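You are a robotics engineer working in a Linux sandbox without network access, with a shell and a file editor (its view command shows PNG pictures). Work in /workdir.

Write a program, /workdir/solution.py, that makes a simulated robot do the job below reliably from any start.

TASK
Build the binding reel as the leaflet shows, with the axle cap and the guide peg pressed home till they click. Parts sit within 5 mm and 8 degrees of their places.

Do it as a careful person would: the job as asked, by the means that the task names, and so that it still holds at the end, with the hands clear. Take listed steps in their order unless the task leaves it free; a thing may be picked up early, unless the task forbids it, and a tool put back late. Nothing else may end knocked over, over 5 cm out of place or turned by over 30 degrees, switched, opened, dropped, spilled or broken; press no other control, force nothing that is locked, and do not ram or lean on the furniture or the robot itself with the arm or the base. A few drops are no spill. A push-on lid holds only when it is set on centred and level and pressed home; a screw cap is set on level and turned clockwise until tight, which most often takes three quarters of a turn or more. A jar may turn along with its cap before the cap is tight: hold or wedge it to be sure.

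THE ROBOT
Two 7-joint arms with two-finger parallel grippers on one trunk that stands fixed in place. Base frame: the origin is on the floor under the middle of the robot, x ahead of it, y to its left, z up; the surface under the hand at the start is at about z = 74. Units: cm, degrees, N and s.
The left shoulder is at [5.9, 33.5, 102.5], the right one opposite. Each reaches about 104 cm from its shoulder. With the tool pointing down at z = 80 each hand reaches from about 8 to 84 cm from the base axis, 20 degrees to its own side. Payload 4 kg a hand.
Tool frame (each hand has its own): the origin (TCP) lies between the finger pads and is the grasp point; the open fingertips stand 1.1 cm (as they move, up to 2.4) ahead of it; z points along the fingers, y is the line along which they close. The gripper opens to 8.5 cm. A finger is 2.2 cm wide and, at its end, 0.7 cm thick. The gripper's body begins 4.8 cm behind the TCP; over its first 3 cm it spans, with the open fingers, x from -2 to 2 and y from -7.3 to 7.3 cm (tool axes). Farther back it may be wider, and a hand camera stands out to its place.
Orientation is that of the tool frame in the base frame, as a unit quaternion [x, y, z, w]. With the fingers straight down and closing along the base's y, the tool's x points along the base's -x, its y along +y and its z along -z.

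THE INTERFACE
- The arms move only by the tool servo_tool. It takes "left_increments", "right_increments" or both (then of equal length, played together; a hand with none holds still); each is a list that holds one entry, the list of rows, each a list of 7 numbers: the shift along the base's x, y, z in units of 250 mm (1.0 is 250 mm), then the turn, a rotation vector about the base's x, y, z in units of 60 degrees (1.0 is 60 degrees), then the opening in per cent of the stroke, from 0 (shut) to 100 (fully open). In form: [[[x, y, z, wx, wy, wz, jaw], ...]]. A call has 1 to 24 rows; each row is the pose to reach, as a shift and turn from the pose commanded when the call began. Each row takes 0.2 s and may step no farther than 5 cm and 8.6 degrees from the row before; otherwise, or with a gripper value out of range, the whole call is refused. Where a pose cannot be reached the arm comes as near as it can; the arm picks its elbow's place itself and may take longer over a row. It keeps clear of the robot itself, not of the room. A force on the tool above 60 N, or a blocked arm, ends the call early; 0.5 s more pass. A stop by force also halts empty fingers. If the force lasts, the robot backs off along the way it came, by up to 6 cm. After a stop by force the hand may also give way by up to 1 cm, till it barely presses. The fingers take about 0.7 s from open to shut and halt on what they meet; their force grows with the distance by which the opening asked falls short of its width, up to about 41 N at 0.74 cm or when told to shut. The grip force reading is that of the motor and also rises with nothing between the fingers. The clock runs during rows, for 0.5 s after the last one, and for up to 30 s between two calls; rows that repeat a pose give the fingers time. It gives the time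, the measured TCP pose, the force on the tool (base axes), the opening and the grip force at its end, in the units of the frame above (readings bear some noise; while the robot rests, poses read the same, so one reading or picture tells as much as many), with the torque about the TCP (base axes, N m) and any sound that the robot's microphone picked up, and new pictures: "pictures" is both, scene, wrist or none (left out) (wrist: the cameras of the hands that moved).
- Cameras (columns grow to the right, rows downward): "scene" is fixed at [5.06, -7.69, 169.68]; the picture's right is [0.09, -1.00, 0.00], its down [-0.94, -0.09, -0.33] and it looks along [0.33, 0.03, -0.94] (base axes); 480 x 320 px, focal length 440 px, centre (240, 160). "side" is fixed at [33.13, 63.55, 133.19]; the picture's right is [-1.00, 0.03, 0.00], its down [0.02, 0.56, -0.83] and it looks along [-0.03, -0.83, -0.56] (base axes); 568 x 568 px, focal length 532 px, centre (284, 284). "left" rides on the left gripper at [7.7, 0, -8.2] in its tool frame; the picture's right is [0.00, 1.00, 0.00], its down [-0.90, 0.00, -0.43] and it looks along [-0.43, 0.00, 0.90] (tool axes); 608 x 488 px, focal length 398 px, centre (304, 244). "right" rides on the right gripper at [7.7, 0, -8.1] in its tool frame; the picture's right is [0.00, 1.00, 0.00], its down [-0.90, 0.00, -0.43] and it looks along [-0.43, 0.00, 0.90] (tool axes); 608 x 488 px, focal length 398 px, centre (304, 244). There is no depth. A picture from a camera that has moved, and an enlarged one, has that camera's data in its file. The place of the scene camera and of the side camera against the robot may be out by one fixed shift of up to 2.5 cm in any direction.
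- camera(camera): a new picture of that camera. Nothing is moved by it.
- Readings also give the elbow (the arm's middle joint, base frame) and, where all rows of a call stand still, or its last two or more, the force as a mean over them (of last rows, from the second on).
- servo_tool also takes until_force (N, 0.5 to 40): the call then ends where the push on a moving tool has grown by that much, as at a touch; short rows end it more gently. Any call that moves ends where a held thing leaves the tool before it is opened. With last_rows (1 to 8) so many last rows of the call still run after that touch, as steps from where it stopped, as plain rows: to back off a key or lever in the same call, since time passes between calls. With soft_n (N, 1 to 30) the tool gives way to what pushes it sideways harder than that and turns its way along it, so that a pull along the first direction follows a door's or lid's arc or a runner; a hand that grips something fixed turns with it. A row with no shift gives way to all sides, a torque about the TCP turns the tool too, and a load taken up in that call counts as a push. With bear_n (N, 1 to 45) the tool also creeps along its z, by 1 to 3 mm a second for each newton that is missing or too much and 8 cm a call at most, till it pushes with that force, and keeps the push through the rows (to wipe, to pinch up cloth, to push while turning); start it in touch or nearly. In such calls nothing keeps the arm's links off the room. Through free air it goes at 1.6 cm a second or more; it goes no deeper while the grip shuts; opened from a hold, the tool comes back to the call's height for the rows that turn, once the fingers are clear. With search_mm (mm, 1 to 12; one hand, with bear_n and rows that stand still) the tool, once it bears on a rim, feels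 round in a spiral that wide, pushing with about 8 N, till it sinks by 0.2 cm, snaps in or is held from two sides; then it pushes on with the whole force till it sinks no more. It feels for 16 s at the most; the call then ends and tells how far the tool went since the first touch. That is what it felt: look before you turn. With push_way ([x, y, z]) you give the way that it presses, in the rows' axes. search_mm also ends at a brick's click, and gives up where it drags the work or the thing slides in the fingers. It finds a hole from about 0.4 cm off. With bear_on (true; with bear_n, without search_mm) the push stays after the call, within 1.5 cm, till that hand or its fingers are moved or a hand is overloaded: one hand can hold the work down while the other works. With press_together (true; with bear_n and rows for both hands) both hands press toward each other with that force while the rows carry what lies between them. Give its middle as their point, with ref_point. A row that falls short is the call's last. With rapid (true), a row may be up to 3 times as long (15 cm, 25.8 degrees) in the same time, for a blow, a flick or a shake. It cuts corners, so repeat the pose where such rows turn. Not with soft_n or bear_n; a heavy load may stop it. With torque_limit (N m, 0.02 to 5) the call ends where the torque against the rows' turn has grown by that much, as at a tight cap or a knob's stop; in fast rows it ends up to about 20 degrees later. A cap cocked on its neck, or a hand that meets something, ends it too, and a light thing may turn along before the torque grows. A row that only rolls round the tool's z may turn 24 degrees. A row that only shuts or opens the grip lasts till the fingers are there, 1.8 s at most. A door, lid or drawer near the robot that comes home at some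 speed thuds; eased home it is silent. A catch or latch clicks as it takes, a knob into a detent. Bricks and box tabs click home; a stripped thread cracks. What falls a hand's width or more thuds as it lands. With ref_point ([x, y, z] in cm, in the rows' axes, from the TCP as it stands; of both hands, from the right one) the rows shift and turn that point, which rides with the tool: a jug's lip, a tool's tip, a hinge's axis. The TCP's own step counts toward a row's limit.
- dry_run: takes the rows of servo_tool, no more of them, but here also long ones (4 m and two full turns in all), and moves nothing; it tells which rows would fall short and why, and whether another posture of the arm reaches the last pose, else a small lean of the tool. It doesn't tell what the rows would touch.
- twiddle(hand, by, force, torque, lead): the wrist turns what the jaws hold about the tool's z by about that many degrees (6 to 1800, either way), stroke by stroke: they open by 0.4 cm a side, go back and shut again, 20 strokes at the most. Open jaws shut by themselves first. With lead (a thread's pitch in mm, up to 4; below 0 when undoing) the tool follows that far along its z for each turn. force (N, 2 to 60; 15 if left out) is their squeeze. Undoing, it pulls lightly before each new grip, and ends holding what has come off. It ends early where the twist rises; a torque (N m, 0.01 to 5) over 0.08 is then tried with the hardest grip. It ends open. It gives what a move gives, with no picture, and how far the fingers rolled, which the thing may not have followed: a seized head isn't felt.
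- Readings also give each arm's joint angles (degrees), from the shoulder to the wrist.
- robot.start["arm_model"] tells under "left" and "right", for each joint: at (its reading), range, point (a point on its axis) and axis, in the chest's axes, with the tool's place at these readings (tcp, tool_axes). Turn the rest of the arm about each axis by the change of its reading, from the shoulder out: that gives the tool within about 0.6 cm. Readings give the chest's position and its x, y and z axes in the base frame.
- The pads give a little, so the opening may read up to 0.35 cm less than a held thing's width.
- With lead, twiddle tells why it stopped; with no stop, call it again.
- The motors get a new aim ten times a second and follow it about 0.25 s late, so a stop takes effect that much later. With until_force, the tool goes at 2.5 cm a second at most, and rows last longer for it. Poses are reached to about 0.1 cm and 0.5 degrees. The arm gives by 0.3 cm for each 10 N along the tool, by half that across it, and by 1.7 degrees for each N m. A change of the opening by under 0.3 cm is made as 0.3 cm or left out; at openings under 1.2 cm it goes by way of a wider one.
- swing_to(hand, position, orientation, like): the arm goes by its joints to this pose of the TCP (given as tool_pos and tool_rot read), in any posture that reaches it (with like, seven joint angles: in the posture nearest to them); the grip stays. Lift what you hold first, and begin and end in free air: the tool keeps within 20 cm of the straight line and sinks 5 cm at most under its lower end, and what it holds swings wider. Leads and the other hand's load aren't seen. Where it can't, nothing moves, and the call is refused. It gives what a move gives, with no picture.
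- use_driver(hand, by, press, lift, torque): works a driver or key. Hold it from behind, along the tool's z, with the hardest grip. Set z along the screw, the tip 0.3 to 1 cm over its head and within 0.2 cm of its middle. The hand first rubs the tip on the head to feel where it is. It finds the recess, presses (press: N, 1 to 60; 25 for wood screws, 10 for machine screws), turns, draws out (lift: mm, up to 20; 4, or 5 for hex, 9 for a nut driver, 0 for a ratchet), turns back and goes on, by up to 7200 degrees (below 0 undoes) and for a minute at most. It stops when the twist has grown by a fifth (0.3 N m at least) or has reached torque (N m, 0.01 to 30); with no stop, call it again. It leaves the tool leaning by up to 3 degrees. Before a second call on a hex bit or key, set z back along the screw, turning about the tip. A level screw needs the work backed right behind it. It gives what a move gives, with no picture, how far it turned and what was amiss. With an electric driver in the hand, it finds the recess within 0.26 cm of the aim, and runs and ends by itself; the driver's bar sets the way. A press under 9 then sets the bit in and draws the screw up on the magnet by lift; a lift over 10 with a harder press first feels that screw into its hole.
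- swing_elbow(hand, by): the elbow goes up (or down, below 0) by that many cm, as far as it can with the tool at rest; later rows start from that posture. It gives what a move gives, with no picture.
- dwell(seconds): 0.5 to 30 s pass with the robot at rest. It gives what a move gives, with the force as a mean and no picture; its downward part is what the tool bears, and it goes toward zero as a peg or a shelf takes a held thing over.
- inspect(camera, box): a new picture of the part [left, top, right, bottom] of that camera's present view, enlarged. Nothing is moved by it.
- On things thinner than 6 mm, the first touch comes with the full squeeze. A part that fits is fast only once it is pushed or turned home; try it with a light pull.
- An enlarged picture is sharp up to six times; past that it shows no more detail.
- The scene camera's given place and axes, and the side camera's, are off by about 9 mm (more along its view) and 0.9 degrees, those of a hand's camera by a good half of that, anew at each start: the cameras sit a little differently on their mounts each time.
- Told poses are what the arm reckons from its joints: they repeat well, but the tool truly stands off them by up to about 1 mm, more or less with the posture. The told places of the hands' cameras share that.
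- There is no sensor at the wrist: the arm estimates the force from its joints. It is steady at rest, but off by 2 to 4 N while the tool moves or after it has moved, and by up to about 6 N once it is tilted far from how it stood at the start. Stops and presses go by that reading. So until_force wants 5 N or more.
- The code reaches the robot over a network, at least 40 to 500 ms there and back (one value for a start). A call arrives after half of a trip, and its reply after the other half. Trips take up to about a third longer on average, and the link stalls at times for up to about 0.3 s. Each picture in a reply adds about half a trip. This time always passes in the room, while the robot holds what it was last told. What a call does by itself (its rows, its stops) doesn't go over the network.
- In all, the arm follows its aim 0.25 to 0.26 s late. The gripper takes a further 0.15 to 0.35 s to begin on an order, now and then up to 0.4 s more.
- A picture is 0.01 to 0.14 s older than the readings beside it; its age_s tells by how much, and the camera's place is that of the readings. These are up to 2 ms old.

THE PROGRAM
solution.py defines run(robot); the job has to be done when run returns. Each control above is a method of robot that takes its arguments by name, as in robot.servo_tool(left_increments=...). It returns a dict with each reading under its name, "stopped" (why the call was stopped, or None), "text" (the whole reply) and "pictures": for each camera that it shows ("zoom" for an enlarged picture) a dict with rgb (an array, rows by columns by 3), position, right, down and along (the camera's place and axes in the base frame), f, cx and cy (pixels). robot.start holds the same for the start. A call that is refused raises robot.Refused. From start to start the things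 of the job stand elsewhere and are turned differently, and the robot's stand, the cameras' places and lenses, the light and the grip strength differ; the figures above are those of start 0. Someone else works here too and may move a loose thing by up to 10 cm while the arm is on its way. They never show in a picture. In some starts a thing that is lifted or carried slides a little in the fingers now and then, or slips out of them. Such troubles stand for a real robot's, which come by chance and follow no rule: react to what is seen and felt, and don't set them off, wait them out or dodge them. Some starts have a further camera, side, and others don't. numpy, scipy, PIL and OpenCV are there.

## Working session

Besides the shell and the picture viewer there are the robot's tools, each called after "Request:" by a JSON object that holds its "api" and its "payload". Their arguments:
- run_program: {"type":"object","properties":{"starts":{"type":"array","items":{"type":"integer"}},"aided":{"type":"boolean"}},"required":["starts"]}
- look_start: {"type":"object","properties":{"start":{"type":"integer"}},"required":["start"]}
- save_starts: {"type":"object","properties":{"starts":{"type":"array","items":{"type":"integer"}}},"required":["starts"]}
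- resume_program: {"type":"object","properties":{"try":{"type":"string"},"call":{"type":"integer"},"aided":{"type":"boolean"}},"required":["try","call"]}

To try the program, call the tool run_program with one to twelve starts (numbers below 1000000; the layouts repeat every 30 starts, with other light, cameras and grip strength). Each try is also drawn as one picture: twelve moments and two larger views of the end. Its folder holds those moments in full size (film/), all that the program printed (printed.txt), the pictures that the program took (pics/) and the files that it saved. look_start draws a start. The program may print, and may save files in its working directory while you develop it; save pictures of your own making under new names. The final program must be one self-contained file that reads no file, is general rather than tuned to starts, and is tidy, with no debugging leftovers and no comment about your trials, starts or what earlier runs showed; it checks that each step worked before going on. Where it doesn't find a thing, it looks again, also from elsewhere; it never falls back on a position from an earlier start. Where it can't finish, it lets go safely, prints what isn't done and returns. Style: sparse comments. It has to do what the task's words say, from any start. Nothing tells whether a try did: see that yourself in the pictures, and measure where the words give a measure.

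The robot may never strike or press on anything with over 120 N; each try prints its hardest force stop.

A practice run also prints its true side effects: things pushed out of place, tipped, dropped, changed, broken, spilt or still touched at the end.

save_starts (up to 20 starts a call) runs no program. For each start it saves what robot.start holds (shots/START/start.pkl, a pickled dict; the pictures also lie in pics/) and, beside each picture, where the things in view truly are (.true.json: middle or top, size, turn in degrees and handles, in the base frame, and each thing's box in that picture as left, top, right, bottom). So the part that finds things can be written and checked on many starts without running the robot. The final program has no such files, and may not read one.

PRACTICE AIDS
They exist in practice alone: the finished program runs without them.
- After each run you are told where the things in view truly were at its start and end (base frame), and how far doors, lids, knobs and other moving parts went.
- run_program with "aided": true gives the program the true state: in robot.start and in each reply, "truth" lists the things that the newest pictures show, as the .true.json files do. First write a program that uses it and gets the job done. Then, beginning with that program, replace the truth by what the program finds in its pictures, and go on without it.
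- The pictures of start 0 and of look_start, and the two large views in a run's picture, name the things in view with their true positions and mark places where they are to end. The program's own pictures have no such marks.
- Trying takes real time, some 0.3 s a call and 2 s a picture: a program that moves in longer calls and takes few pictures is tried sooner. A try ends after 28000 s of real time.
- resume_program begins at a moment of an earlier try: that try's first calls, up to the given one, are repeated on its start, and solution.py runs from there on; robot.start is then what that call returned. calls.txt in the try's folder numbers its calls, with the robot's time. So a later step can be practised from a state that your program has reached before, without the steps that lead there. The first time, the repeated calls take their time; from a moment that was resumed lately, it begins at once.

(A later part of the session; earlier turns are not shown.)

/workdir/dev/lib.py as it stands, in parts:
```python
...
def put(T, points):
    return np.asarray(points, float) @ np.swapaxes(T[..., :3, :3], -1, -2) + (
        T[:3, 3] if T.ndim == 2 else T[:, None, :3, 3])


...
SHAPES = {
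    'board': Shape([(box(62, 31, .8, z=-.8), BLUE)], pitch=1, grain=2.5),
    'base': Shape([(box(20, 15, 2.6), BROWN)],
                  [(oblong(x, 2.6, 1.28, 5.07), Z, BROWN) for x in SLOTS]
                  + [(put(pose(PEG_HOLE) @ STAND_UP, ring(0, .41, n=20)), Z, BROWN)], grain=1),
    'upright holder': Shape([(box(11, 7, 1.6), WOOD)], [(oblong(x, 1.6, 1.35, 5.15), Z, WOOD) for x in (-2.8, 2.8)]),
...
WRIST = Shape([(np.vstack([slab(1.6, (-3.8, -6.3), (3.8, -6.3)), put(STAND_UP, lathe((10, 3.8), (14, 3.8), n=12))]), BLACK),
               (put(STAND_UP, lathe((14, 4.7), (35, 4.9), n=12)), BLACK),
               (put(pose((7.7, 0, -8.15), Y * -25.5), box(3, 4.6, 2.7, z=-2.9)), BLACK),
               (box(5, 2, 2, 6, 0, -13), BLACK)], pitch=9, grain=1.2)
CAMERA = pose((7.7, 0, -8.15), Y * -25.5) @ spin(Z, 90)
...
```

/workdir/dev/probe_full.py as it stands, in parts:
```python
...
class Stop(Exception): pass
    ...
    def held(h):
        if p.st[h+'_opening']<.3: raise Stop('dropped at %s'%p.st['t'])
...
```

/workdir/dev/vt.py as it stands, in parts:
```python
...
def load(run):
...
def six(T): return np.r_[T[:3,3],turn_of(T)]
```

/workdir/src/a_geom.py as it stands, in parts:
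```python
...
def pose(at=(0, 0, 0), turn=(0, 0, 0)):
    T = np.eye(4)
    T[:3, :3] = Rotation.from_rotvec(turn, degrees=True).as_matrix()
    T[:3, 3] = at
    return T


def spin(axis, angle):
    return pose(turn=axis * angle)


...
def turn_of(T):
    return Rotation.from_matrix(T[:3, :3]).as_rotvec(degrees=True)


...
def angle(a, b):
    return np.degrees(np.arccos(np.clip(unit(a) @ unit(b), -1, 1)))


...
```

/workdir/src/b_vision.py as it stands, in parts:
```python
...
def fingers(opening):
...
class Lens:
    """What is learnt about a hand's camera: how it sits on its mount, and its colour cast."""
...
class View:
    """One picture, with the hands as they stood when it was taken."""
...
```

```bash
cd /workdir && cat dev/probe.py dev/probe_full.py dev/build.py dev/vt.py; cat solution.py; ls runs dev src
```

```text
import numpy as np, os, pickle
from scipy.spatial.transform import Rotation as Rot
np.set_printoptions(precision=3,suppress=True,linewidth=170)
def Rz(a): return Rot.from_euler('z',a,degrees=True)
def Ry(a): return Rot.from_euler('y',a,degrees=True)
def Rx(a): return Rot.from_euler('x',a,degrees=True)
def down(phi,tilt=0): return Rz(phi)*Ry(tilt)*Rx(180)
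class P:
    def __init__(s,robot):
        s.r=robot; s.st=robot.start
        s.j={h:min(100,s.st[h+'_opening']/8.5*100) for h in('left','right')}
    def pos(s,h): return np.array(s.st[h+'_tool_pos'])
    def rot(s,h): return Rot.from_quat(s.st[h+'_tool_rot'])
    def rel(s,hand,d=(0,0,0),rv=(0,0,0),jaw=None,step=4,hold=0,**kw):
        if jaw is not None: s.j[hand]=jaw/8.5*100
        d=np.array(d,float); rv=np.array(rv,float)
        n=min(24-hold,int(max(np.linalg.norm(d)/step, np.linalg.norm(rv)/8.3))+1)
        rows=[list(d*(i+1)/n/25)+list(rv*(i+1)/n/60)+[min(100,s.j[hand])] for i in range(n)]
        rows+=[rows[-1]]*hold
        s.st=s.r.servo_tool(**{hand+'_increments':[rows]},**kw)
        if s.st['stopped']: print('!!',s.st['stopped'][:75]) if 'as was asked' not in s.st['stopped'] else None
        return s.st
    def move(s,hand,pos=None,R=None,**kw):
        pos=s.pos(hand) if pos is None else np.array(pos,float); R=s.rot(hand) if R is None else R
        s.rel(hand,pos-s.pos(hand),(R*s.rot(hand).inv()).as_rotvec(degrees=True),**kw)
        return s.pos(hand)-pos,(s.rot(hand)*R.inv()).as_rotvec(degrees=True)
    def show(s,h,tag=''):
        t=s.st; print(tag,h,t['t'],s.pos(h),'F',t[h+'_wrist_force'],'T',t[h+'_ft_torque'],'o',t[h+'_opening'],t[h+'_grasp_force'],'j',t[h+'_joint angles'],'e',t[h+'_elbow'],{k:v for k,v in t.items() if not k.startswith(('left','right','chest','stopped')) and k not in('text','pictures','truth','t','stopped')})
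    def truth(s,name):
        t=s.r.camera(camera='scene')['truth']
        return [(x['centre'],x['yaw'],x['tilt']) for x in t if x['name']==name]
    def view(s,hand,target,R,dist,zoom=None):
        c=np.array([7.7,0,-8.15]); a=np.array([-0.4314,0,0.9022])
        pos=np.array(target)-R.apply(c+a*dist)
        e=s.move(hand,pos,R,pictures='wrist',hold=1)
        s.show(hand,str(e))
        if zoom:
            w,h=304/zoom,244/zoom
            s.r.inspect(camera=hand,box=[int(304-w),int(244-h),int(304+w),int(244+h)])

class Log:
    def __init__(s,robot):
        s._r=robot; s.start=robot.start; s.Refused=robot.Refused; s.log=[('start',{},robot.start)]; s.tag=''
    def __getattr__(s,n):
        def f(**k):
            r=getattr(s._r,n)(**k); s.log.append((n,dict(k,tag=s.tag),r)); return r
        return f
    def save(s):
        pickle.dump(s.log,open('log.pkl','wb'))

def posture(robot,hand,p,R):
    m=robot.start['arm_model'][hand] if 'arm_model' in robot.start else None
    s=1 if hand=='right' else -1
    S=np.array([5.9,-33.5*s,102.48]); L1,L2,L3=42.08,31.43,30.95
    d=p-L3*R.apply([0,0,1])-S; D=np.linalg.norm(d)
    az=np.degrees(np.arctan2(d[1],d[0]))
    j4=180-np.degrees(np.arccos((L1**2+L2**2-D*D)/(2*L1*L2)))
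    j2=np.degrees(np.arccos(d[2]/D)-np.arccos((L1**2+D*D-L2**2)/(2*L1*D)))
    a,b,c=((Rz(az)*Ry(j2+j4)).inv()*R*Rz(180)).as_euler('ZYZ',degrees=True)
    return [s*az,j2,0,j4,-s*a,b,-s*c]
import sys; sys.path.insert(0,'/workdir/dev')
from probe import *
def ext(w): return 2.4-1.3*(w/8.5)**2
class Stop(Exception): pass
def run(robot):
    robot=Log(robot)
    try: job(robot)
    except Stop as e: print('STOP',e)
    finally: robot.save()
def job(robot):
    RES=robot.start.get('t',1)>0
    if RES: robot.start=robot.dwell(seconds=.5)
    p=P(robot); L,R='left','right'
    import pickle,os,re
    T={x['name']:x for x in (robot.camera(camera='scene')['truth']+robot.camera(camera='left')['truth']+robot.camera(camera='right')['truth'] if RES else robot.start['truth'])}
    d=np.array(T['upright holder']['centre'])-T['disc holder']['centre']
    yaw=np.degrees(np.arctan2(d[1],d[0])); Rb=Rz(yaw)
    offs={'upright holder':(22,8.5),'disc holder':(-21,8.5),'axle rest':(19,-7.5),'roll rest':(-20,-7.5),'peg holder':(-4,-9.5)}
    o=np.mean([np.array(T[k]['centre'])-Rb.apply([*v,0]) for k,v in offs.items() if k in T],0); o[2]=0
    B=lambda x,y,z: o+Rb.apply([x,y,z])
    dn=lambda phi,t=0: down(yaw+phi,t)
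    ux=Rb.apply([1,0,0]); Z=np.array([0,0,1.]); H=84.6
    last={}
    def watch(t):
        for x in t:
            if x['name'] in list(offs)+['reel base','blue project board','binding reel leaflet']:
                q=np.r_[Rb.inv().apply(np.array(x['centre'])-o)[:2],x['yaw']-yaw].round(1)
                if x['name'] in last and np.abs(q-last[x['name']])[:2].max()>.45: print('MOVED',x['name'],last[x['name']],q,p.st['t'])
                last[x['name']]=q
    watch(T.values())
    def where(name,near,t=None):
        t=t or robot.camera(camera='scene')['truth']; watch(t)
        c=[x for x in t if x['name']==name]
        if not c: return None,None
        x=min(c,key=lambda x:np.linalg.norm(x['centre']-near))
        return np.array(x['centre']),x['tilt']
    def err(tag,name,near,t=None):
        c,tilt=where(name,near,t)
        if c is None: print(tag,name,'unseen'); return np.zeros(3)
        print(tag,name.split()[-1],Rb.inv().apply(c-near).round(1),tilt,end='; '); return c-near
    def shot(h,tag,pt=None,z=3):
        robot.tag=tag
        r=robot.camera(camera=h); c=r['pictures'][h]; watch(r['truth'])
        if pt is not None:
            d=pt-c['position']; u=304+398*(d@c['right'])/(d@c['along']); v=244+398*(d@c['down'])/(d@c['along'])
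            w,hh=304/z,244/z; u=np.clip(u,w,608-w); v=np.clip(v,hh,488-hh)
            robot.inspect(camera=h,box=[int(u-w),int(v-hh),int(u+w),int(v+hh)])
        robot.tag=''
        return r['truth']
    def held(h):
        if p.st[h+'_opening']<.3: raise Stop('dropped at %s'%p.st['t'])
    def fine(h,pos,Rr):
        for k in range(6):
            e,r=p.move(h,pos,Rr) if k==0 else p.move(h,pos)
            if np.linalg.norm(e)<.05: break
    F=lambda h: Rb.inv().apply(p.st[h+'_wrist_force']).round(0)
    for h in (() if RES else (L,R)):
        j=p.st[h+'_joint angles'][6]
        p.rel(h,rv=[0,0,(170 if h==L else -170)*np.sign(j)])
    for h in (() if RES else (L,R)):
        if h==L: p.move(R,B(24,5,103),dn(90))
        for phi,t in ((0,-10),(90,-10),(170,-10)):
            p.move(h,B(1,5,95),dn(phi,t)); shot(h,'cal')
        if h==L: p.move(L,B(-24,0,105),dn(135))
    if not RES: p.move(R,B(22,5,100),dn(90))
    for x0,x1 in (() if RES else ((24.8,2.9),(19.2,8.5))):
        p.move(R,B(x0,8.5,97),dn(0),jaw=6.5); shot(R,'pre upright',B(x0,8.5,82),2)
        g=86.4-2.8+ext(5)
        p.move(R,B(x0,8.5,g)); p.rel(R,jaw=0); grip=p.st['right_grasp_force']
        p.move(R,B(x0,8.5,g+13)); p.move(R,B(x1,5,g+13)); p.move(R,B(x1,5,g+4)); held(R)
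        e=err('held','reel upright',B(x1,5,84.8),shot(R,'held upright',B(x1,5,84),2))
        fine(R,B(x1,5,g+2.5)-e,dn(0)); shot(R,'hover upright',B(x1,5,77.4),3); g-=e[2]
        p.rel(R,[0,0,-3],until_force=7,step=.3); print('touch %.2f'%(p.pos(R)[2]-g),end='; ')
        if p.pos(R)[2]-g>1.5:
            p.rel(R,hold=1,bear_n=10,search_mm=4); print('search %.2f'%(p.pos(R)[2]-g),end='; ')
            p.rel(R,[0,0,-3],until_force=7,step=.3); print('touch %.2f'%(p.pos(R)[2]-g),end='; ')
        p.rel(R,jaw=6.5); p.rel(R,[0,0,8]); err('set','reel upright',B(x1,5,81),shot(R,'set upright',B(x1,5,82),2)); print('grip',grip)
    def swing(h,pos,Rr):
        q=posture(robot,h,pos,Rr); t0=p.st['t']
        p.st=robot.swing_to(hand=h,position=list(pos),orientation=list(Rr.as_quat()),like=[float(x) for x in q])
        print('swing',np.round(q),p.st[h+'_joint angles'],p.st[h+'_elbow'],(p.pos(h)-pos).round(2),round(p.st['t']-t0,1),p.st['stopped'])
    J=lambda h: print(p.st[h+'_joint angles'],p.st[h+'_elbow'])
    def look(h,tgt,az,el,D,up=10):
        Rr=dn(az,el+up-25.5); d=Rb.apply([np.cos(np.radians(az)),np.sin(np.radians(az)),0])*np.sin(np.radians(el))+Z*np.cos(np.radians(el))
        return tgt+d*D-Rr.apply([7.7,0,-8.15]),Rr
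    Ra=dn(180,-25); tz=Ra.apply([0,0,1])
    p.move(R,B(20.8,-7.5,98),dn(90),jaw=3)
    swing(R,B(20.8,-7.5,80.92)-tz*14,Ra); shot(R,'pre axle',B(19,-7.5,81),1.5)
    p.move(R,B(20.8,-7.5,80.92)-tz*1.2); p.rel(R,jaw=0); J(R)
    p.rel(R,[0,0,8]); shot(R,'held axle',B(14,-7.5,89),3)
    at=lambda x,z=H: B(x+8.7,5,z)-tz*1.2
    p.move(R,at(11,89)); p.move(R,at(11)); J(R); held(R); e=err('held','crank axle',B(19.4,5,H-1.9),shot(R,'before axle',B(10,5,H),3))
    e=e-Rb.apply([0,-.08,.17])
    p.rel(L,jaw=0); ps,Rr=look(L,B(9,5,H),260,45,28); swing(L,ps,Rr)
    fine(R,at(9.5)-e,Ra); shot(R,'hover axle',B(10,5,H),4); shot(L,'hover axle',B(10,5,H),4)
    p.rel(R,-ux*1.2,step=.2); shot(R,'entry axle',B(10,5,H),4); shot(L,'entry axle',B(10,5,H),3)
    p.rel(R,-ux*4.2,step=.3); shot(L,'mid axle',B(6,5,H),3)
    p.rel(R,-ux*1.8,until_force=8,step=.2); J(R); print(F(R),end=' '); err('in','crank axle',B(10.7,5,H-1.9),shot(R,'in axle',B(5,5,H),2)); shot(L,'in axle',B(6,5,H),2)
    p.rel(R,jaw=3); p.rel(R,-tz*8); shot(R,'released axle',B(9,5,H),2)
    Ra=dn(180,-55); tz=Ra.apply([0,0,1])
    p.rel(R,ux*7,jaw=0); swing(R,B(20,5,H+10),Ra)
    con=lambda x: B(x,5,H)-tz*2.4-Ra.apply([1.1,0,0])
    p.move(R,con(17.5)); J(R); shot(R,'brace',B(15,5,H),2); shot(L,'brace',B(12,5,H),2)
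    p.move(R,con(10.0),until_force=8,step=.4); J(R); print(F(R),end=' '); err('home','crank axle',B(4.5,5,H-1.9),shot(R,'home',B(-2,5,H),2)); shot(L,'home',B(6,5,H),2); print()
    swing(L,B(-19,5,100),dn(90))
    def slide(name,src,x1,phi,opening,up,half,back=0):
        Rg=dn(phi); src0=src; src=src-ux*back
        p.move(L,src+Z*(up+13),Rg,jaw=opening); err('pre',name,src0,shot(L,'pre '+name,src,2.5))
        p.move(L,src+Z*up); p.rel(L,jaw=0); err('gripped',name,src0,shot(L,'gripped '+name))
        p.move(L,B(*Rb.inv().apply(src-o)[:2],92+up)); p.move(L,B(-11-back,5,92+up)); shot(L,'high '+name)
        p.move(L,B(-11-back,5,H+up)); held(L); e=err('held',name,B(-11,5,H),shot(L,'held '+name,B(-8,5,H),2))+ux*back
        fine(L,B(-4.2-half,5,H+up)-e,Rg); shot(L,'hover '+name,B(-4-half,5,H),2 if half>1.2 else 3); shot(R,'hover '+name,B(-4-half,5,H),3)
        p.move(L,B(x1,5,H+up)-e,until_force=8,step=.35); print(F(L),F(R),end=' '); err('slid',name,B(x1,5,H),shot(L,'on '+name)); shot(R,'on '+name,B(-2,5,H),2.5)
    def leave(name,opening,x1):
        p.rel(L,jaw=opening); p.rel(L,[0,0,8]); t=shot(L,'set '+name,B(-2,5,H),2.5); err('set',name,B(x1,5,H),t); err('','crank axle',B(4.5,5,H-1.9),t); print()
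    slide('reel disc',B(-19,8.5,79.65),1.9,90,2.2,5.2,.3); leave('reel disc',1.6,1.9)
    slide('coral binding roll',B(-24,-7.5,78.35),-.05,180,7.5,.7,1.6); leave('coral binding roll',7,-.05)
    slide('reel disc',B(-23,8.5,79.65),-2,90,2.2,5.2,.3); leave('reel disc',1.6,-2)
    slide('axle cap',B(-16,-7.5,76.77),-3.5,180,4.5,1.45,1.0,.3); print()
    for k in range(9):
        p.rel(L,ux*.2,hold=2); print('(%.2f %d %d)'%(Rb.inv().apply(p.pos(L)-o)[0],F(L)[0],F(R)[0]),end='')
        if p.st.get('heard'): print(p.st['heard'],end='')
        if abs(F(L)[0])>42: break
    p.rel(L,-ux*.1); p.rel(R,ux*.5)
    leave('axle cap',4,-3.5)
    p.rel(R,ux*2); p.rel(R,[0,0,12]); swing(R,*look(R,B(-3.55,-.8,78),310,45,28))
    src=B(-4,-9.5,81.7); Rg=dn(180,15); tz=Rg.apply([0,0,1]); off=-tz*1.0-ux*.2
    p.move(L,src+Z*14+off,Rg,jaw=4); shot(L,'pre peg',src-Z*3,2.5)
    p.move(L,src+off); p.rel(L,jaw=0)
    p.rel(L,[0,0,4]); p.move(L,B(-6,-.8,85)+off); held(L); e=err('held','guide peg',B(-6,-.8,82.3),shot(L,'held peg',B(-5,-.8,80),2.5))
    fine(L,B(-3.55,-.8,84)+off-e,Rg); shot(L,'hover peg',B(-3.55,-.8,78),4); shot(R,'hover peg',B(-3.55,-.8,79),4)
    p.rel(L,[0,0,-2],until_force=8,step=.3)
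    for k in range(9):
        print('(%.2f %d)'%(p.pos(L)[2]-off[2]+e[2]-6.3,F(L)[2]),end='')
        if p.st.get('heard'): print(p.st['heard'],end='')
        if abs(F(L)[2])>42: break
        p.rel(L,[0,0,-.25],hold=2)
    p.rel(L,Z*.5,jaw=3);p.rel(L,-tz*8); err('set','guide peg',B(-3.55,-.8,79.6),shot(L,'set peg',B(-4,-.8,80),2.5)); print()
    shot(R,'end',B(0,5,82),2)
import glob,sys
src=''.join(open(f).read() for f in sorted(glob.glob('/workdir/src/*.py')))
open('/workdir/dev/lib.py','w').write(src)
if 'final' in sys.argv: open('/workdir/solution.py','w').write(src)
"""vision test helpers"""
import sys,pickle,subprocess,time
subprocess.run([sys.executable,'/workdir/dev/build.py'])
sys.path.insert(0,'/workdir/dev')
from lib import *
np.set_printoptions(precision=3,suppress=True,linewidth=170)
def load(run):
    L=pickle.load(open(f'/workdir/runs/{run}/log.pkl','rb')); out=[]; st={}; lens={'left':Lens(),'right':Lens()}
    for i,(n,k,r) in enumerate(L):
        if 'left_tool_pos' in r: st=r
        if n in('camera','inspect') and k['camera'] in lens and st:
            h=k['camera']
            tools={a:pose(st[a+'_tool_pos'],Rotation.from_quat(st[a+'_tool_rot']).as_rotvec(degrees=True)) for a in lens}
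            v=View(list(r['pictures'].values())[0],lens[h],h,tools,{a:st[a+'_opening'] for a in lens})
            v.i=i; v.tag=k.get('tag'); v.zoom=n=='inspect'; v.truth=r.get('truth'); out.append(v)
    return L,out,lens
HOLD={'upright holder':(22,8.5),'disc holder':(-21,8.5),'axle rest':(19,-7.5),'roll rest':(-20,-7.5),'peg holder':(-4,-9.5)}
def world(truth):
    T={x['name']:x for x in truth}
    d=np.array(T['upright holder']['centre'])-T['disc holder']['centre']; yaw=np.degrees(np.arctan2(d[1],d[0]))
    o=np.mean([np.array(T[k]['centre'])-put(spin(Z,yaw),[*v,0]) for k,v in HOLD.items() if k in T],0); o[2]=74.8
    B={'board':Body('board',SHAPES['board'],None,pose(o,Z*yaw))}; b=B['board']
    for k,v in HOLD.items(): B[k]=Body(k,SHAPES[k],b,pose((*v,0)))
    x=T['reel base']; B['base']=Body('base',SHAPES['base'],b,inv(b.local)@pose((*x['centre'][:2],74.8),Z*(x['yaw'] if abs(x['yaw']-yaw)>4 else yaw)))
    for n,s,p,at,t in (('u0','upright','upright holder',(2.8,0,.4),0),('u1','upright','upright holder',(-2.8,0,.4),0),('axle','axle','axle rest',(-6.85,0,6.14),0),
        ('d0','disc','disc holder',(2,0,4.87),0),('d1','disc','disc holder',(-2,0,4.87),0),('roll','roll','roll rest',(-4,0,3.55),0),('cap','cap','roll rest',(4,0,1.97),0),('peg','peg','peg holder',(0,0,.6),90)):
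        B[n]=Body(n,SHAPES[s],B[p],pose(at,Y*t))
    return B
def draw(v,bodies,shown=None,sc=1,hands=False,crop=None):
    f=Fit.__new__(Fit); f.shown=list(shown or bodies); f.bodies=list(bodies); f.frames=[]; f.slack=np.zeros((0,6))
    uv=f.outline(v,9999)[0]
    im=cv2.resize(v.rgb,None,fx=sc,fy=sc,interpolation=cv2.INTER_CUBIC).copy()
    for p in uv: cv2.circle(im,tuple(((p+.5)*sc*16-8).round().astype(int)),10,(255,0,255),-1,cv2.LINE_AA,4)
    if hands:
        for shape,T,_ in v.blockers([]):
            for h in shape.hulls:
                q,d=v.project(put(T,h))
                if d.min()>1: cv2.polylines(im,[cv2.convexHull((q*sc).astype(np.int32))],True,(0,255,0),1)
    cv2.putText(im,f'{getattr(v,"i","")} {getattr(v,"tag","")}',(4,14),0,.45,(255,255,0))
    return im if crop is None else im[int(crop[1]*sc):int(crop[3]*sc),int(crop[0]*sc):int(crop[2]*sc)]
def sheet(ims,cols=2,out='/tmp/m.png',sc=1):
    h=max(i.shape[0] for i in ims); w=max(i.shape[1] for i in ims); W=np.zeros((h*((len(ims)+cols-1)//cols),w*min(cols,len(ims)),3),np.uint8)
    for k,i in enumerate(ims): W[k//cols*h:k//cols*h+i.shape[0],k%cols*w:k%cols*w+i.shape[1]]=i
    if sc!=1: W=cv2.resize(W,None,fx=sc,fy=sc,interpolation=cv2.INTER_AREA)
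    cv2.imwrite(out,W[...,::-1])
def six(T): return np.r_[T[:3,3],turn_of(T)]
import sys; sys.path.insert(0,'/workdir/dev')
from probe import *
def ext(w): return 2.4-1.3*(w/8.5)**2
class Stop(Exception): pass
def run(robot):
    robot=Log(robot)
    try: job(robot)
    except Stop as e: print('STOP',e)
    finally: robot.save()
def job(robot):
    RES=robot.start.get('t',1)>0
    if RES: robot.start=robot.dwell(seconds=.5)
    p=P(robot); L,R='left','right'
    import pickle,os,re
    T={x['name']:x for x in (robot.camera(camera='scene')['truth']+robot.camera(camera='left')['truth']+robot.camera(camera='right')['truth'] if RES else robot.start['truth'])}
    d=np.array(T['upright holder']['centre'])-T['disc holder']['centre']
    yaw=np.degrees(np.arctan2(d[1],d[0])); Rb=Rz(yaw)
    offs={'upright holder':(22,8.5),'disc holder':(-21,8.5),'axle rest':(19,-7.5),'roll rest':(-20,-7.5),'peg holder':(-4,-9.5)}
    o=np.mean([np.array(T[k]['centre'])-Rb.apply([*v,0]) for k,v in offs.items() if k in T],0); o[2]=0
    B=lambda x,y,z: o+Rb.apply([x,y,z])
    dn=lambda phi,t=0: down(yaw+phi,t)
    ux=Rb.apply([1,0,0]); Z=np.array([0,0,1.]); H=84.6
    last={}
    def watch(t):
        for x in t:
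            if x['name'] in list(offs)+['reel base','blue project board','binding reel leaflet']:
                q=np.r_[Rb.inv().apply(np.array(x['centre'])-o)[:2],x['yaw']-yaw].round(1)
                if x['name'] in last and np.abs(q-last[x['name']])[:2].max()>.45: print('MOVED',x['name'],last[x['name']],q,p.st['t'])
                last[x['name']]=q
    watch(T.values())
    def where(name,near,t=None):
        t=t or robot.camera(camera='scene')['truth']; watch(t)
        c=[x for x in t if x['name']==name]
        if not c: return None,None
        x=min(c,key=lambda x:np.linalg.norm(x['centre']-near))
        return np.array(x['centre']),x['tilt']
    def err(tag,name,near,t=None):
        c,tilt=where(name,near,t)
        if c is None: print(tag,name,'unseen'); return np.zeros(3)
        print(tag,name.split()[-1],Rb.inv().apply(c-near).round(1),tilt,end='; '); return c-near
    def shot(h,tag,pt=None,z=3):
        robot.tag=tag
        r=robot.camera(camera=h); c=r['pictures'][h]; watch(r['truth'])
        if pt is not None:
            d=pt-c['position']; u=304+398*(d@c['right'])/(d@c['along']); v=244+398*(d@c['down'])/(d@c['along'])
            w,hh=304/z,244/z; u=np.clip(u,w,608-w); v=np.clip(v,hh,488-hh)
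            robot.inspect(camera=h,box=[int(u-w),int(v-hh),int(u+w),int(v+hh)])
        robot.tag=''
        return r['truth']
    def held(h):
        if p.st[h+'_opening']<.3: raise Stop('dropped at %s'%p.st['t'])
    def fine(h,pos,Rr):
        for k in range(6):
            e,r=p.move(h,pos,Rr) if k==0 else p.move(h,pos)
            if np.linalg.norm(e)<.05: break
    F=lambda h: Rb.inv().apply(p.st[h+'_wrist_force']).round(0)
    for h in (() if RES else (L,R)):
        j=p.st[h+'_joint angles'][6]
        p.rel(h,rv=[0,0,(170 if h==L else -170)*np.sign(j)])
    for h in (() if RES else (L,R)):
        if h==L: p.move(R,B(24,5,103),dn(90))
        for phi,t in ((0,-10),(90,-10),(170,-10)):
            p.move(h,B(1,5,95),dn(phi,t)); shot(h,'cal')
        if h==L: p.move(L,B(-24,0,105),dn(135))
    def swing(h,pos,Rr):
        q=posture(robot,h,pos,Rr); t0=p.st['t']
        p.st=robot.swing_to(hand=h,position=list(pos),orientation=list(Rr.as_quat()),like=[float(x) for x in q])
        (lambda *a:0)('swing',np.round(q),p.st[h+'_joint angles'],p.st[h+'_elbow'],(p.pos(h)-pos).round(2),round(p.st['t']-t0,1),p.st['stopped'])
    J=lambda h: print(p.st[h+'_joint angles'],p.st[h+'_elbow'])
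    def look(h,tgt,az,el,D,up=10):
        Rr=dn(az,el+up-25.5); d=Rb.apply([np.cos(np.radians(az)),np.sin(np.radians(az)),0])*np.sin(np.radians(el))+Z*np.cos(np.radians(el))
        return tgt+d*D-Rr.apply([7.7,0,-8.15]),Rr
    p.rel(L,jaw=0); p.rel(R,jaw=0)
    def see(h,tag,pt,az,el,D,z):
        ps,Rr=look(h,pt,az,el,D); ps=np.array(ps); up=ps.copy(); up[2]=max(ps[2],98)
        if p.pos(h)[2]<98: p.move(h,np.r_[p.pos(h)[:2],98])
        swing(h,up,Rr); p.move(h,ps); shot(h,tag,pt,z)
    swing(R,B(28,0,108),dn(90))
    see(L,'axle',B(20,-7.5,79),270,50,24,1.6); see(L,'axle',B(25.5,-7.5,79),260,50,20,3); see(L,'axle',B(14,-7.5,80),200,50,20,3.5)
    see(L,'upright',B(19.2,8.5,82),185,50,20,1.8)
    swing(L,B(-28,0,108),dn(90))
    see(R,'axle',B(25.5,-7.5,79),340,30,20,3)
    see(R,'peg',B(-4,-9.5,79.5),340,55,20,2.6); see(R,'cap',B(-16,-7.5,76.8),0,50,24,5); see(R,'roll',B(-24,-7.5,78.3),330,50,24,2.6); see(R,'disc',B(-19,8.5,79.6),350,55,22,1.9)
    swing(R,B(20,0,108),dn(90))
    src=B(-4,-9.5,81.7); Rg=dn(180); swing(L,src+Z*18,Rg); p.rel(L,jaw=4); p.move(L,src+Z*1.2); p.rel(L,jaw=0); p.rel(L,Z*5); print(p.st['left_opening']); shot(L,'held peg',B(-4,-9.5,82),3)
    see(R,'held peg',B(-4,-9.5,82.5),0,60,24,4.5); see(R,'held peg',B(-4,-9.5,82.5),300,55,24,4.5)
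    p.rel(L,-Z*5,until_force=8); p.rel(L,jaw=4); p.rel(L,Z*15)
    src=B(-16.3,-7.5,76.77); p.move(L,src+Z*20); p.move(L,src+Z*1.45); p.rel(L,jaw=0); p.rel(L,Z*10); print(p.st['left_opening']); p.move(L,B(-12,0,92),dn(180,30)); c=p.pos(L)+dn(180,30).apply([-.3,0,1.45])
    see(R,'held cap',c,0,58,22,6); see(R,'held cap',c,330,58,22,6)
dev:
__pycache__
build.py
dims.py
lib.py
mont.py
ortho.py
probe.py
probe_full.py
tagm.py
vt.py

runs:
003_start1
004_start1
005_start1
006_start1
007_start3
008_start3
009_start3
010_start3
011_start2
011_start4
011_start5
011_start6
012_start2
012_start4
013_start2
014_start2
015_start2
016_start4

src:
a_geom.py
b_vision.py
```

View /workdir/start0/pics/000_side.png

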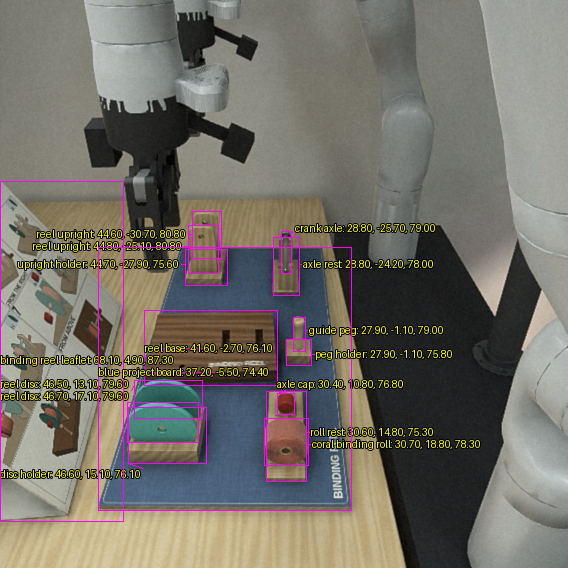

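```bash
cd /workdir && python3 -c "
import pickle,numpy as np
s=pickle.load(open('shots/0/start.pkl','rb'))
print(s.keys()); print(s['arm_model']); print(s['text'][:1500])
L=pickle.load(open('runs/015_start2/log.pkl','rb'))
seen=set()
for n,k,r in L:
    key=(n,r.get('stopped') and r['stopped'][:30], tuple(sorted(x for x in k if 'incr' not in x)))
    if key in seen: continue
    seen.add(key); print(n,{a:b for a,b in k.items() if 'incr' not in a},[x for x in r.keys() if not x.startswith(('left','right'))], r.get('stopped'))
"; cat /tmp/t3.py
```

```text
dict_keys(['stopped', 'text', 't', 'left_tool_pos', 'left_tool_rot', 'left_wrist_force', 'left_ft_torque', 'left_opening', 'left_grasp_force', 'left_joint angles', 'left_elbow', 'right_tool_pos', 'right_tool_rot', 'right_wrist_force', 'right_ft_torque', 'right_opening', 'right_grasp_force', 'right_joint angles', 'right_elbow', 'chest position', 'chest axes', 'pictures', 'arm_model'])
{'left': {'at': [-15.01, 24.01, -60.28, 84.43, 20.85, 83.55, 134.54], 'range': [[-175.0, 175.0], [-126.0, 126.0], [-175.0, 175.0], [2.0, 145.0], [-175.0, 175.0], [-117.0, 117.0], [-175.0, 175.0]], 'point': [[6.0, 33.0, -12.84], [5.86, 33.52, 0.0], [13.96, 36.35, 19.22], [21.82, 38.13, 38.66], [35.96, 22.94, 36.55], [43.33, 15.43, 35.36], [43.33, 15.42, 18.62]], 'axis': [[0.0, 0.0, -1.0], [-0.2591, 0.9659, 0.0], [0.393, 0.1054, 0.9135], [0.6378, 0.6844, -0.3533], [0.6975, -0.7078, -0.1121], [0.7123, 0.7019, 0.0004], [0.0005, 0.0001, -1.0]], 'slides': [False, False, False, False, False, False, False], 'tcp': [43.33, 15.43, 4.41], 'tool_axes': [[-1.0, -0.0007, -0.0005], [-0.0007, 1.0, 0.0001], [0.0005, 0.0001, -1.0]]}, 'right': {'at': [-9.0, 17.5, -45.42, 82.68, 12.41, 84.93, 143.82], 'range': [[-175.0, 175.0], [-126.0, 126.0], [-175.0, 175.0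], [2.0, 145.0], [-175.0, 175.0], [-117.0, 117.0], [-175.0, 175.0]], 'point': [[6.0, -33.0, -12.84], [5.92, -33.53, 0.0], [12.07, -35.15, 20.06], [17.96, -35.63, 40.26], [34.36, -22.87, 38.57], [42.87, -16.62, 37.64], [42.86, -16.6, 20.89]], 'axis': [[0.0, 0.0, 1.0], [0.1564, 0.9877, 0.0], [-0.297, 0.047, -0.9537], [-0.5611, 0.7995, 0.2142], [-0.8041, -0.5879, 0.0879], [-0.5902, 0.8073, 0.0], [-0.0003, -0.0003, 1.0]], 'slides': [False, False, False, False, False, False, False], 'tcp': [42.87, -16.6, 6.69], 'tool_axes': [[-1.0, 0.0001, -0.0003], [0.0001, 1.0, 0.0003], [0.0003, 0.0003, -1.0]]}}
t: 0.0
left_tool_pos: [43.34, 15.44, 106.89]
left_tool_rot: [0.0, 1.0, 0.0, 0.0]
left_wrist_force: [0.0, 0.0, 0.0]
left_ft_torque: [0.0, 0.0, 0.0]
left_opening: 8.5
left_grasp_force: 0.1
left_joint angles: [-15.0, 24.0, -60.3, 84.4, 20.9, 83.5, 134.5]
left_elbow: [21.78, 38.11, 141.11]
right_tool_pos: [42.86, -16.61, 109.16]
right_tool_rot: [0.0, 1.0, 0.0, 0.0]
right_wrist_force: [0.0, 0.0, 0.0]
right_ft_torque: [0.0, 0.0, 0.0]
right_opening: 8.5
right_grasp_force: 0.0
right_joint angles: [-9.0, 17.5, -45.4, 82.7, 12.4, 84.9, 143.8]
right_elbow: [18.0, -35.59, 142.71]
chest position: [0.01, 0.01, 102.47]
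chest axes: [[1.0, 0.0, 0.0], [0.0, 1.0, 0.0], [0.0, 0.0, 1.0]]
start {} ['stopped', 'text', 't', 'chest position', 'chest axes', 'truth', 'pictures', 'arm_model'] None
servo_tool {'tag': ''} ['stopped', 'text', 't', 'chest position', 'chest axes', 'truth', 'pictures'] None
swing_to {'hand': 'left', 'position': [np.float64(26.16990124263868), np.float64(-14.078628226028851), np.float64(98.81635503206024)], 'orientation': [np.float64(0.1569634081996667), np.float64(0.9279950324113836), np.float64(-0.056355621993830665), np.float64(0.33318426159683545)], 'like': [87.66176795556423, 22.20978070258895, 0.0, 104.39120886655101, 50.93499511095241, 49.643058486522044, 78.50722758622614], 'tag': ''} ['stopped', 'text', 't', 'chest position', 'chest axes', 'truth', 'pictures'] None
camera {'camera': 'scene', 'tag': ''} ['stopped', 'text', 'taken', 'truth', 'pictures'] None
inspect {'camera': 'left', 'box': [169, 95, 321, 217], 'tag': 'at hub0'} ['stopped', 'text', '4.00 times; it has an f, cx and cy of its own', 'truth', 'pictures'] None
dwell {'seconds': 10, 'tag': ''} ['stopped', 'text', 't', 'chest position', 'chest axes', 'truth', 'pictures'] None
servo_tool {'tag': ''} ['stopped', 'text', 't', 'the right upper arm leant on something, up to 57 N', 'chest position', 'chest axes', 'hardest press of base, trunk or arm so far', 'stops so far', 'stopped in row 3 (right hand)', 'truth', 'pictures'] stopped in row 3 (right hand): the arm was blocked; the commanded pose is now the measured one
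servo_tool {'tag': ''} ['stopped', 'text', 't', 'chest position', 'chest axes', 'hardest press of base, trunk or arm so far', 'stops so far', 'stopped in row 2 (right hand)', 'truth', 'pictures'] stopped in row 2 (right hand): the force on the tool passed its limit at 67 N (the readings are from after the stop); the commanded pose is now the measured one
import sys; sys.path.insert(0,'/workdir/dev')
from vt import *
import lib
L0,V0,lens=load('011_start2'); B=world(L0[0][2]['truth']); bs=list(B.values())
pl=[.1,.1,0,0,0,.5]
sl={lens['left']:[.5]*3+[.5]*3,lens['right']:[.5]*3+[.5]*3,B['base']:pl,**{B[k]:pl for k in HOLD}}
f=Fit([v for v in V0 if v.tag=='cal'],bs,sl).run((.25,.12,.05))
for k in lens: print(six(lens[k].local))
for u,x in (('u0',2),('u1',7.5)): B[u].parent=B['base']; B[u].local=pose((x,0,.6))
L,V,_=load('014_start2')
for v in V: v.lens=lens[v.hand]
ims=[]
for tag,x in (('hover axle',8.5),('entry axle',7.3),('mid axle',3.1),('in axle',1.3)):
  vs=[v for v in V if v.tag==tag]
  for trial in range(6):
    ax=B['axle']; ax.parent='right'; ax.local=inv(vs[0].tools['right'])@B['base'].world()@pose((x,0,9.8))@pose(RNG.normal(size=3)*[.3,.05,.3],RNG.normal(size=3)*[1,2,.3])
    t=time.time(); us=[.03,.02,.0,.2,1.2,.4]
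    f=Fit(vs,bs,{B['base']:[.15,.15,0,0,0,.5],B['u0']:us,B['u1']:us,ax:[.4,.15,.4,3,3,1]}).run()
    rel=inv(B['base'].world())@ax.world(vs[0].tools)
    print(tag,six(rel),[round(float(q),2) for q in f.quality.values()],np.sqrt(np.linalg.eigvalsh(f.doubt(ax,B['u1'],ax.world(vs[0].tools)[:3,3],vs[0].tools))),six(B['u1'].local)[[0,1,4,5]],round(time.time()-t,1))
  if 0:
    ims+=[draw(v,bs) for v in vs if v.zoom]
    print([six(v.local).round(2) for v in vs])
    for z in (9.1,9.2,9.25,9.3,9.4):
        b=Body('h',Shape([(box(.01,.01,.01),WOOD)],bores(.585,.58,WOOD,z)),B['u1'],np.eye(4))
        ims.append(draw(vs[1],[],[b],2,crop=(150,60,454,304)))
```

```bash
cd /workdir && cat > src/c_arm.py <<'EOF'


# ---------------------------------------------------------------- the arms

HANDS = ('left', 'right')
OTHER = {'left': 'right', 'right': 'left'}
SIDE = {'left': -1, 'right': 1}


class Trouble(Exception):
    """A step has gone wrong."""


def moved(T, by):
    T = T.copy()
    T[:3, 3] += by
    return T


def apart(A, B):
    return norm(A[:3, 3] - B[:3, 3]), norm(turn_of(A @ inv(B)))


def line(A, B, step, turn=7, pivot=(0, 0, 0)):
    """Poses after A up to B, on which the pivot (a point of the tool) goes straight."""
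    a, b, swing = put(A, pivot), put(B, pivot), turn_of(B @ inv(A))
    length = norm(b - a) + np.radians(norm(swing)) * norm(pivot)
    count = int(max(length / step, norm(swing) / turn)) + 1
    turned = [(t, pose(turn=swing * t) @ A) for t in np.arange(1, count + 1) / count]
    return [moved(T, a + t * (b - a) - put(T, pivot)) for t, T in turned]


def downward(azimuth, lean):
    """A tool leaning toward the azimuth, with its camera on that side."""
    return spin(Z, azimuth) @ spin(Y, lean) @ spin(X, 180)


def aimed(point, azimuth, lean, distance, roll=0):
    """The tool pose whose camera sees the point from that direction, clear of its own fingers."""
    sight = moved(downward(azimuth, lean), point) @ pose(-Z * distance, Z * roll)
    return sight @ spin(Y, 15.5) @ pose(-CAMERA[:3, 3])


def hand_at(T, opening, margin=0):
    return [(fingers(round(opening, 1)), T, margin), (WRIST, T, margin)]


def clearance(mine, others, limit=2):
    """The least gap between two lists of (shape, pose, margin), up to a limit."""
    for shape, A, _ in mine:
        for other, B, margin in others:
            rel = inv(B) @ A
            if norm(put(rel, shape.middle) - other.middle) < shape.radius + other.radius + limit + margin:
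                gap = other.gap(put(rel, shape.skin), limit + margin)
                limit = shape.gap(put(inv(rel), other.skin), gap) - margin
                if limit < -.3:
                    return limit
    return limit


class Arms:
    """Moves the hands, takes pictures and keeps the latest readings."""

    def __init__(self, robot):
        self.robot, self.clicked, self.held, self.wall = robot, False, None, -np.inf
        self.lenses, self.limbs = {hand: Lens() for hand in HANDS}, {}
        self.read(robot.start)
        self.jaws = dict(self.openings)
        for hand in HANDS:
            model = robot.start['arm_model'][hand]
            points = np.array([model['point'][k] for k in (1, 3, 5)] + [model['tcp']])
            self.limbs[hand] = points[0] + robot.start['chest position'], norm(np.diff(points, axis=0), axis=1)

    def read(self, reply):
        self.openings, self.forces, self.joints, self.elbows, places, turns = (
            {hand: np.array(reply[f'{hand}_{key}'])[()] for hand in HANDS}
            for key in ('opening', 'wrist_force', 'joint angles', 'elbow', 'tool_pos', 'tool_rot'))
        self.tools = {h: pose(places[h], Rotation.from_quat(turns[h]).as_rotvec(degrees=True)) for h in HANDS}
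        self.stopped = reply['stopped'] or ''
        self.clicked |= any(word in str(reply.get('heard')) for word in ('snap', 'click'))

    def call(self, name, **arguments):
        try:
            self.read(getattr(self.robot, name)(**arguments))
        except self.robot.Refused as refusal:
            raise Trouble(f'{name} was refused: {refusal}')
        if self.held and ('left the tool' in self.stopped or self.openings[self.held.hand] < self.held.least):
            self.let_slip()

    def let_slip(self):
        raise NotImplementedError

    def servo(self, paths, **options):
        for hand, path in paths.items():
            now, jaw = self.tools[hand], float(np.clip(self.jaws[hand] / 8.5 * 100, 0, 100))
            options[f'{hand}_increments'] = [[np.r_[(T - now)[:3, 3] / 25, turn_of(T @ inv(now)) / 60, jaw].tolist()
                                              for T in path]]
        self.call('servo_tool', **options)

    def follow(self, hand, path, **options):
        """Follows a path; gives False if it ended at a touch that was asked for."""
        for first in range(0, len(path), 18):
            part = path[first:first + 18]
            self.servo({hand: part}, **options)
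            if options and self.stopped:
                return False
            distance, turn = apart(self.tools[hand], part[-1])
            if self.stopped or distance > .8 or turn > 3:
                raise Trouble(f'the {hand} hand fell short of its way. {self.stopped}')
            if self.elbows[hand][1] < min(self.wall, -36):
                self.call('swing_elbow', hand=hand, by=8)
        return True

    def move(self, hand, goal, step=2, **options):
        return self.follow(hand, line(self.tools[hand], goal, step), **options)

    def shift(self, hand, by, step=2, **options):
        return self.move(hand, moved(self.tools[hand], by), step, **options)

    def settle(self, hand, goal, point=(0, 0, 0), within=.025):
        """Moves till a point of the tool is right on its place, in spite of the joints' friction."""
        self.follow(hand, line(self.tools[hand], goal, 1, 4, point))
        for _ in range(5):
            now = self.tools[hand]
            miss = put(goal, point) - put(now, point)
            if apart(now, goal)[1] > .45:
                self.move(hand, goal)
            elif norm(miss) > within:
                self.shift(hand, miss * .8)
            else:
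                break

    def set_jaw(self, hand, opening):
        if abs(self.jaws[hand] - opening) > .05:
            self.jaws[hand] = opening
            self.servo({hand: [self.tools[hand]]})

    def posture(self, hand, T):
        """Joint angles, elbow and wrist, with the elbow at its highest."""
        shoulder, (upper, fore, palm) = self.limbs[hand]
        wrist = T[:3, 3] - palm * T[:3, 2]
        reach = wrist - shoulder
        span = norm(reach)
        azimuth = np.arctan2(reach[1], reach[0])
        bend, inner, slope = np.arccos(np.clip([(span ** 2 - upper ** 2 - fore ** 2) / (2 * upper * fore),
                                                (span ** 2 + upper ** 2 - fore ** 2) / (2 * upper * span),
                                                reach[2] / span], -1, 1))
        lift, out = slope - inner, np.array([np.cos(azimuth), np.sin(azimuth), 0])
        c, s = np.cos(lift + bend), np.sin(lift + bend)
        M = np.array([c * out - s * Z, [-out[1], out[0], 0], s * out + c * Z]) @ T[:3, :3]
        side = SIDE[hand]
        joints = np.degrees([side * azimuth, lift, 0, bend, -side * np.arctan2(M[1, 2], M[0, 2]),
                             np.arccos(np.clip(M[2, 2], -1, 1)), -side * np.arctan2(-M[2, 1], M[2, 0])])
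        return joints, shoulder + upper * (np.sin(lift) * out + np.cos(lift) * Z), wrist

    def tool_at(self, hand, joints):
        shoulder, (upper, fore, palm) = self.limbs[hand]
        side = SIDE[hand]
        return (pose(shoulder, Z * side * joints[0]) @ spin(Y, joints[1]) @ spin(Z, -side * joints[2])
                @ pose(Z * upper, Y * joints[3]) @ pose(Z * fore, Z * -side * joints[4]) @ spin(Y, joints[5])
                @ pose(Z * palm, Z * (180 - side * joints[6])))

    def strain(self, hand, T):
        """How awkward a pose is; infinite near the joints' ends, the trunk or the wall at the right."""
        joints, elbow, wrist = self.posture(hand, T)
        lean = angle(T[:3, 2], -Z)
        trunk = min(norm(wrist[:2]), norm(put(T, CAMERA[:3, 3])[:2]) + 2) - 22
        wall = min(elbow[1] - min(self.wall, -34), wrist[1] - self.wall - 2)
        if not (15 < joints[3] < 136 and 12 < joints[5] < 110 and abs(joints[4]) < 125 and abs(joints[6]) < 160
                and lean < 80 and trunk > 0 and wall > 0):
            return np.inf
        twist = max(abs(joints[6]) - 90, 0) / 50
        return (lean / 50) ** 2 + twist ** 2 + max(1 - wall / 8, 0) ** 2 + max(1 - trunk / 5, 0) ** 2

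    def look(self, hand, point=None, size=0):
        """A picture from a hand, enlarged to `size` cm round the point."""
        camera, lens = self.tools[hand] @ CAMERA, self.lenses[hand]
        spot = put(inv(camera @ lens.local), point) if size else -Z
        zoom = min(spot[2] * .6 / size, 5) if size else 0
        if zoom < 1.25:
            reply = self.robot.camera(camera=hand)
        else:
            whole = self.robot.start['pictures'][hand]
            centre = np.array([whole['cx'], whole['cy']])
            half = centre / zoom
            middle = np.clip(centre + whole['f'] * spot[:2] / spot[2], half, 2 * centre - half)
            reply = self.robot.inspect(camera=hand, box=np.r_[middle - half, middle + half].astype(int).tolist())
        return View(next(iter(reply['pictures'].values())), lens, hand, self.tools, self.openings)

    def imagine(self, hand, tools, openings):
        """The view that a hand would have with the tools at these poses."""
        camera = tools[hand] @ CAMERA
        picture = dict(self.robot.start['pictures'][hand], position=camera[:3, 3],
                       right=camera[:3, 0], down=camera[:3, 1], along=camera[:3, 2])
        return View(picture, self.lenses[hand], hand, tools, openings)
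EOF
cat > /tmp/t4.py <<'EOF'
import sys; sys.path.insert(0,'/workdir/dev')
from vt import *
import probe
class R: pass
for s in (0,5,17):
    r=R(); r.start=pickle.load(open(f'/workdir/shots/{s}/start.pkl','rb'))
    a=Arms(r)
    for h in HANDS:
        print(apart(a.tool_at(h,a.joints[h]),a.tools[h]), a.posture(h,a.tools[h])[0], probe.posture(r,h,a.tools[h][:3,3],Rotation.from_matrix(a.tools[h][:3,:3])).__repr__()[:0], apart(a.tool_at(h,a.posture(h,a.tools[h])[0]),a.tools[h]),r.start['pictures'][h]['f'],r.start['pictures'][h]['cx'],r.start['pictures'][h]['rgb'].shape)
        p=r.start['pictures'][h]; v=View(p,Lens(),h,a.tools,a.openings); print(six(inv(a.tools[h]@CAMERA)@v.told))
print({k:(len(v.skin),sum(map(len,v.planes))) for k,v in SHAPES.items()},len(fingers(2.).skin),len(WRIST.skin))
S=[pickle.load(open(f'/workdir/shots/{s}/start.pkl','rb')) for s in range(30)]
for h in HANDS:
    P=np.array([s[h+'_tool_pos'] for s in S]); print(P.min(0),P.max(0)); J=np.array([s[h+'_joint angles'] for s in S]); print(J.min(0),J.max(0))
print({(s['pictures']['left']['rgb'].shape,round(s['pictures']['left']['f'])) for s in S})
EOF
python3 /tmp/t4.py
```

```text
(np.float64(1.163836906251799), np.float64(0.13473265058522463)) [ 25.771  14.619   0.     85.169   0.     80.212 154.229]  (np.float64(7.944109290391274e-15), np.float64(1.6503709030893286e-14)) 398.0 304.0 (488, 608, 3)
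[-0.01   0.063  0.03  -0.055  0.052  0.024]
(np.float64(0.995580396461094), np.float64(0.06035918287060674)) [ 24.603  12.847   0.     83.325   0.     83.828 155.397]  (np.float64(2.5864145986817697e-14), np.float64(2.772880648691554e-14)) 398.0 304.0 (488, 608, 3)
[-0.02  -0.008  0.063 -0.045  0.018  0.077]
(np.float64(0.8166596133902592), np.float64(0.19020416112654157)) [ 10.936  17.808   0.     89.049  -0.     73.143 168.95 ]  (np.float64(7.105427357601002e-15), np.float64(5.475768241043476e-14)) 398.0 304.0 (488, 608, 3)
[-0.015  0.086  0.074  0.052  0.058  0.017]
(np.float64(1.0259747927805187), np.float64(0.063093005530127)) [ 16.025  23.061   0.     86.3    -0.117  70.608 164.014]  (np.float64(7.944109290391274e-15), np.float64(1.16514609602244e-14)) 398.0 304.0 (488, 608, 3)
[-0.044 -0.012  0.072  0.037  0.032 -0.061]
(np.float64(1.2045172977366), np.float64(0.11623720667146362)) [  -3.387   15.83     0.      85.486   -0.007   78.569 -176.726]  (np.float64(4.263256414560601e-14), np.float64(2.474085830363905e-14)) 398.0 304.0 (488, 608, 3)
[-0.085  0.085  0.046  0.    -0.096  0.044]
(np.float64(0.8465096633417044), np.float64(0.14350355383616487)) [ 26.84   31.79    0.     68.371  -0.     79.839 153.275]  (np.float64(1.7763568394002505e-15), np.float64(1.32740211109407e-14)) 398.0 304.0 (488, 608, 3)
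[-0.015 -0.048  0.055 -0.027 -0.118  0.031]
{'board': (325, 6), 'base': (929, 6), 'upright holder': (614, 6), 'axle rest': (654, 18), 'disc holder': (663, 6), 'roll rest': (481, 6), 'peg holder': (146, 6), 'leaflet': (91, 5), 'table': (9, 6), 'upright': (405, 18), 'axle': (610, 164), 'disc': (438, 194), 'roll': (368, 146), 'cap': (187, 130), 'peg': (424, 248)} 1795 978
[41.31  7.45 99.67] [ 53.18  53.14 109.93]
[ -48.1   13.   -88.    76.5  -28.7   68.6 -162.9] [ 39.6  40.1  72.6  93.7  38.   88.8 162.3]
[ 37.56 -31.15  99.65] [ 53.48   0.19 110.05]
[-48.9  17.5 -86.2  68.   -0.1  71.6 133.6] [ 46.3  38.3   0.4  91.4  38.4  91.1 146.2]
{((488, 608, 3), 398)}
```

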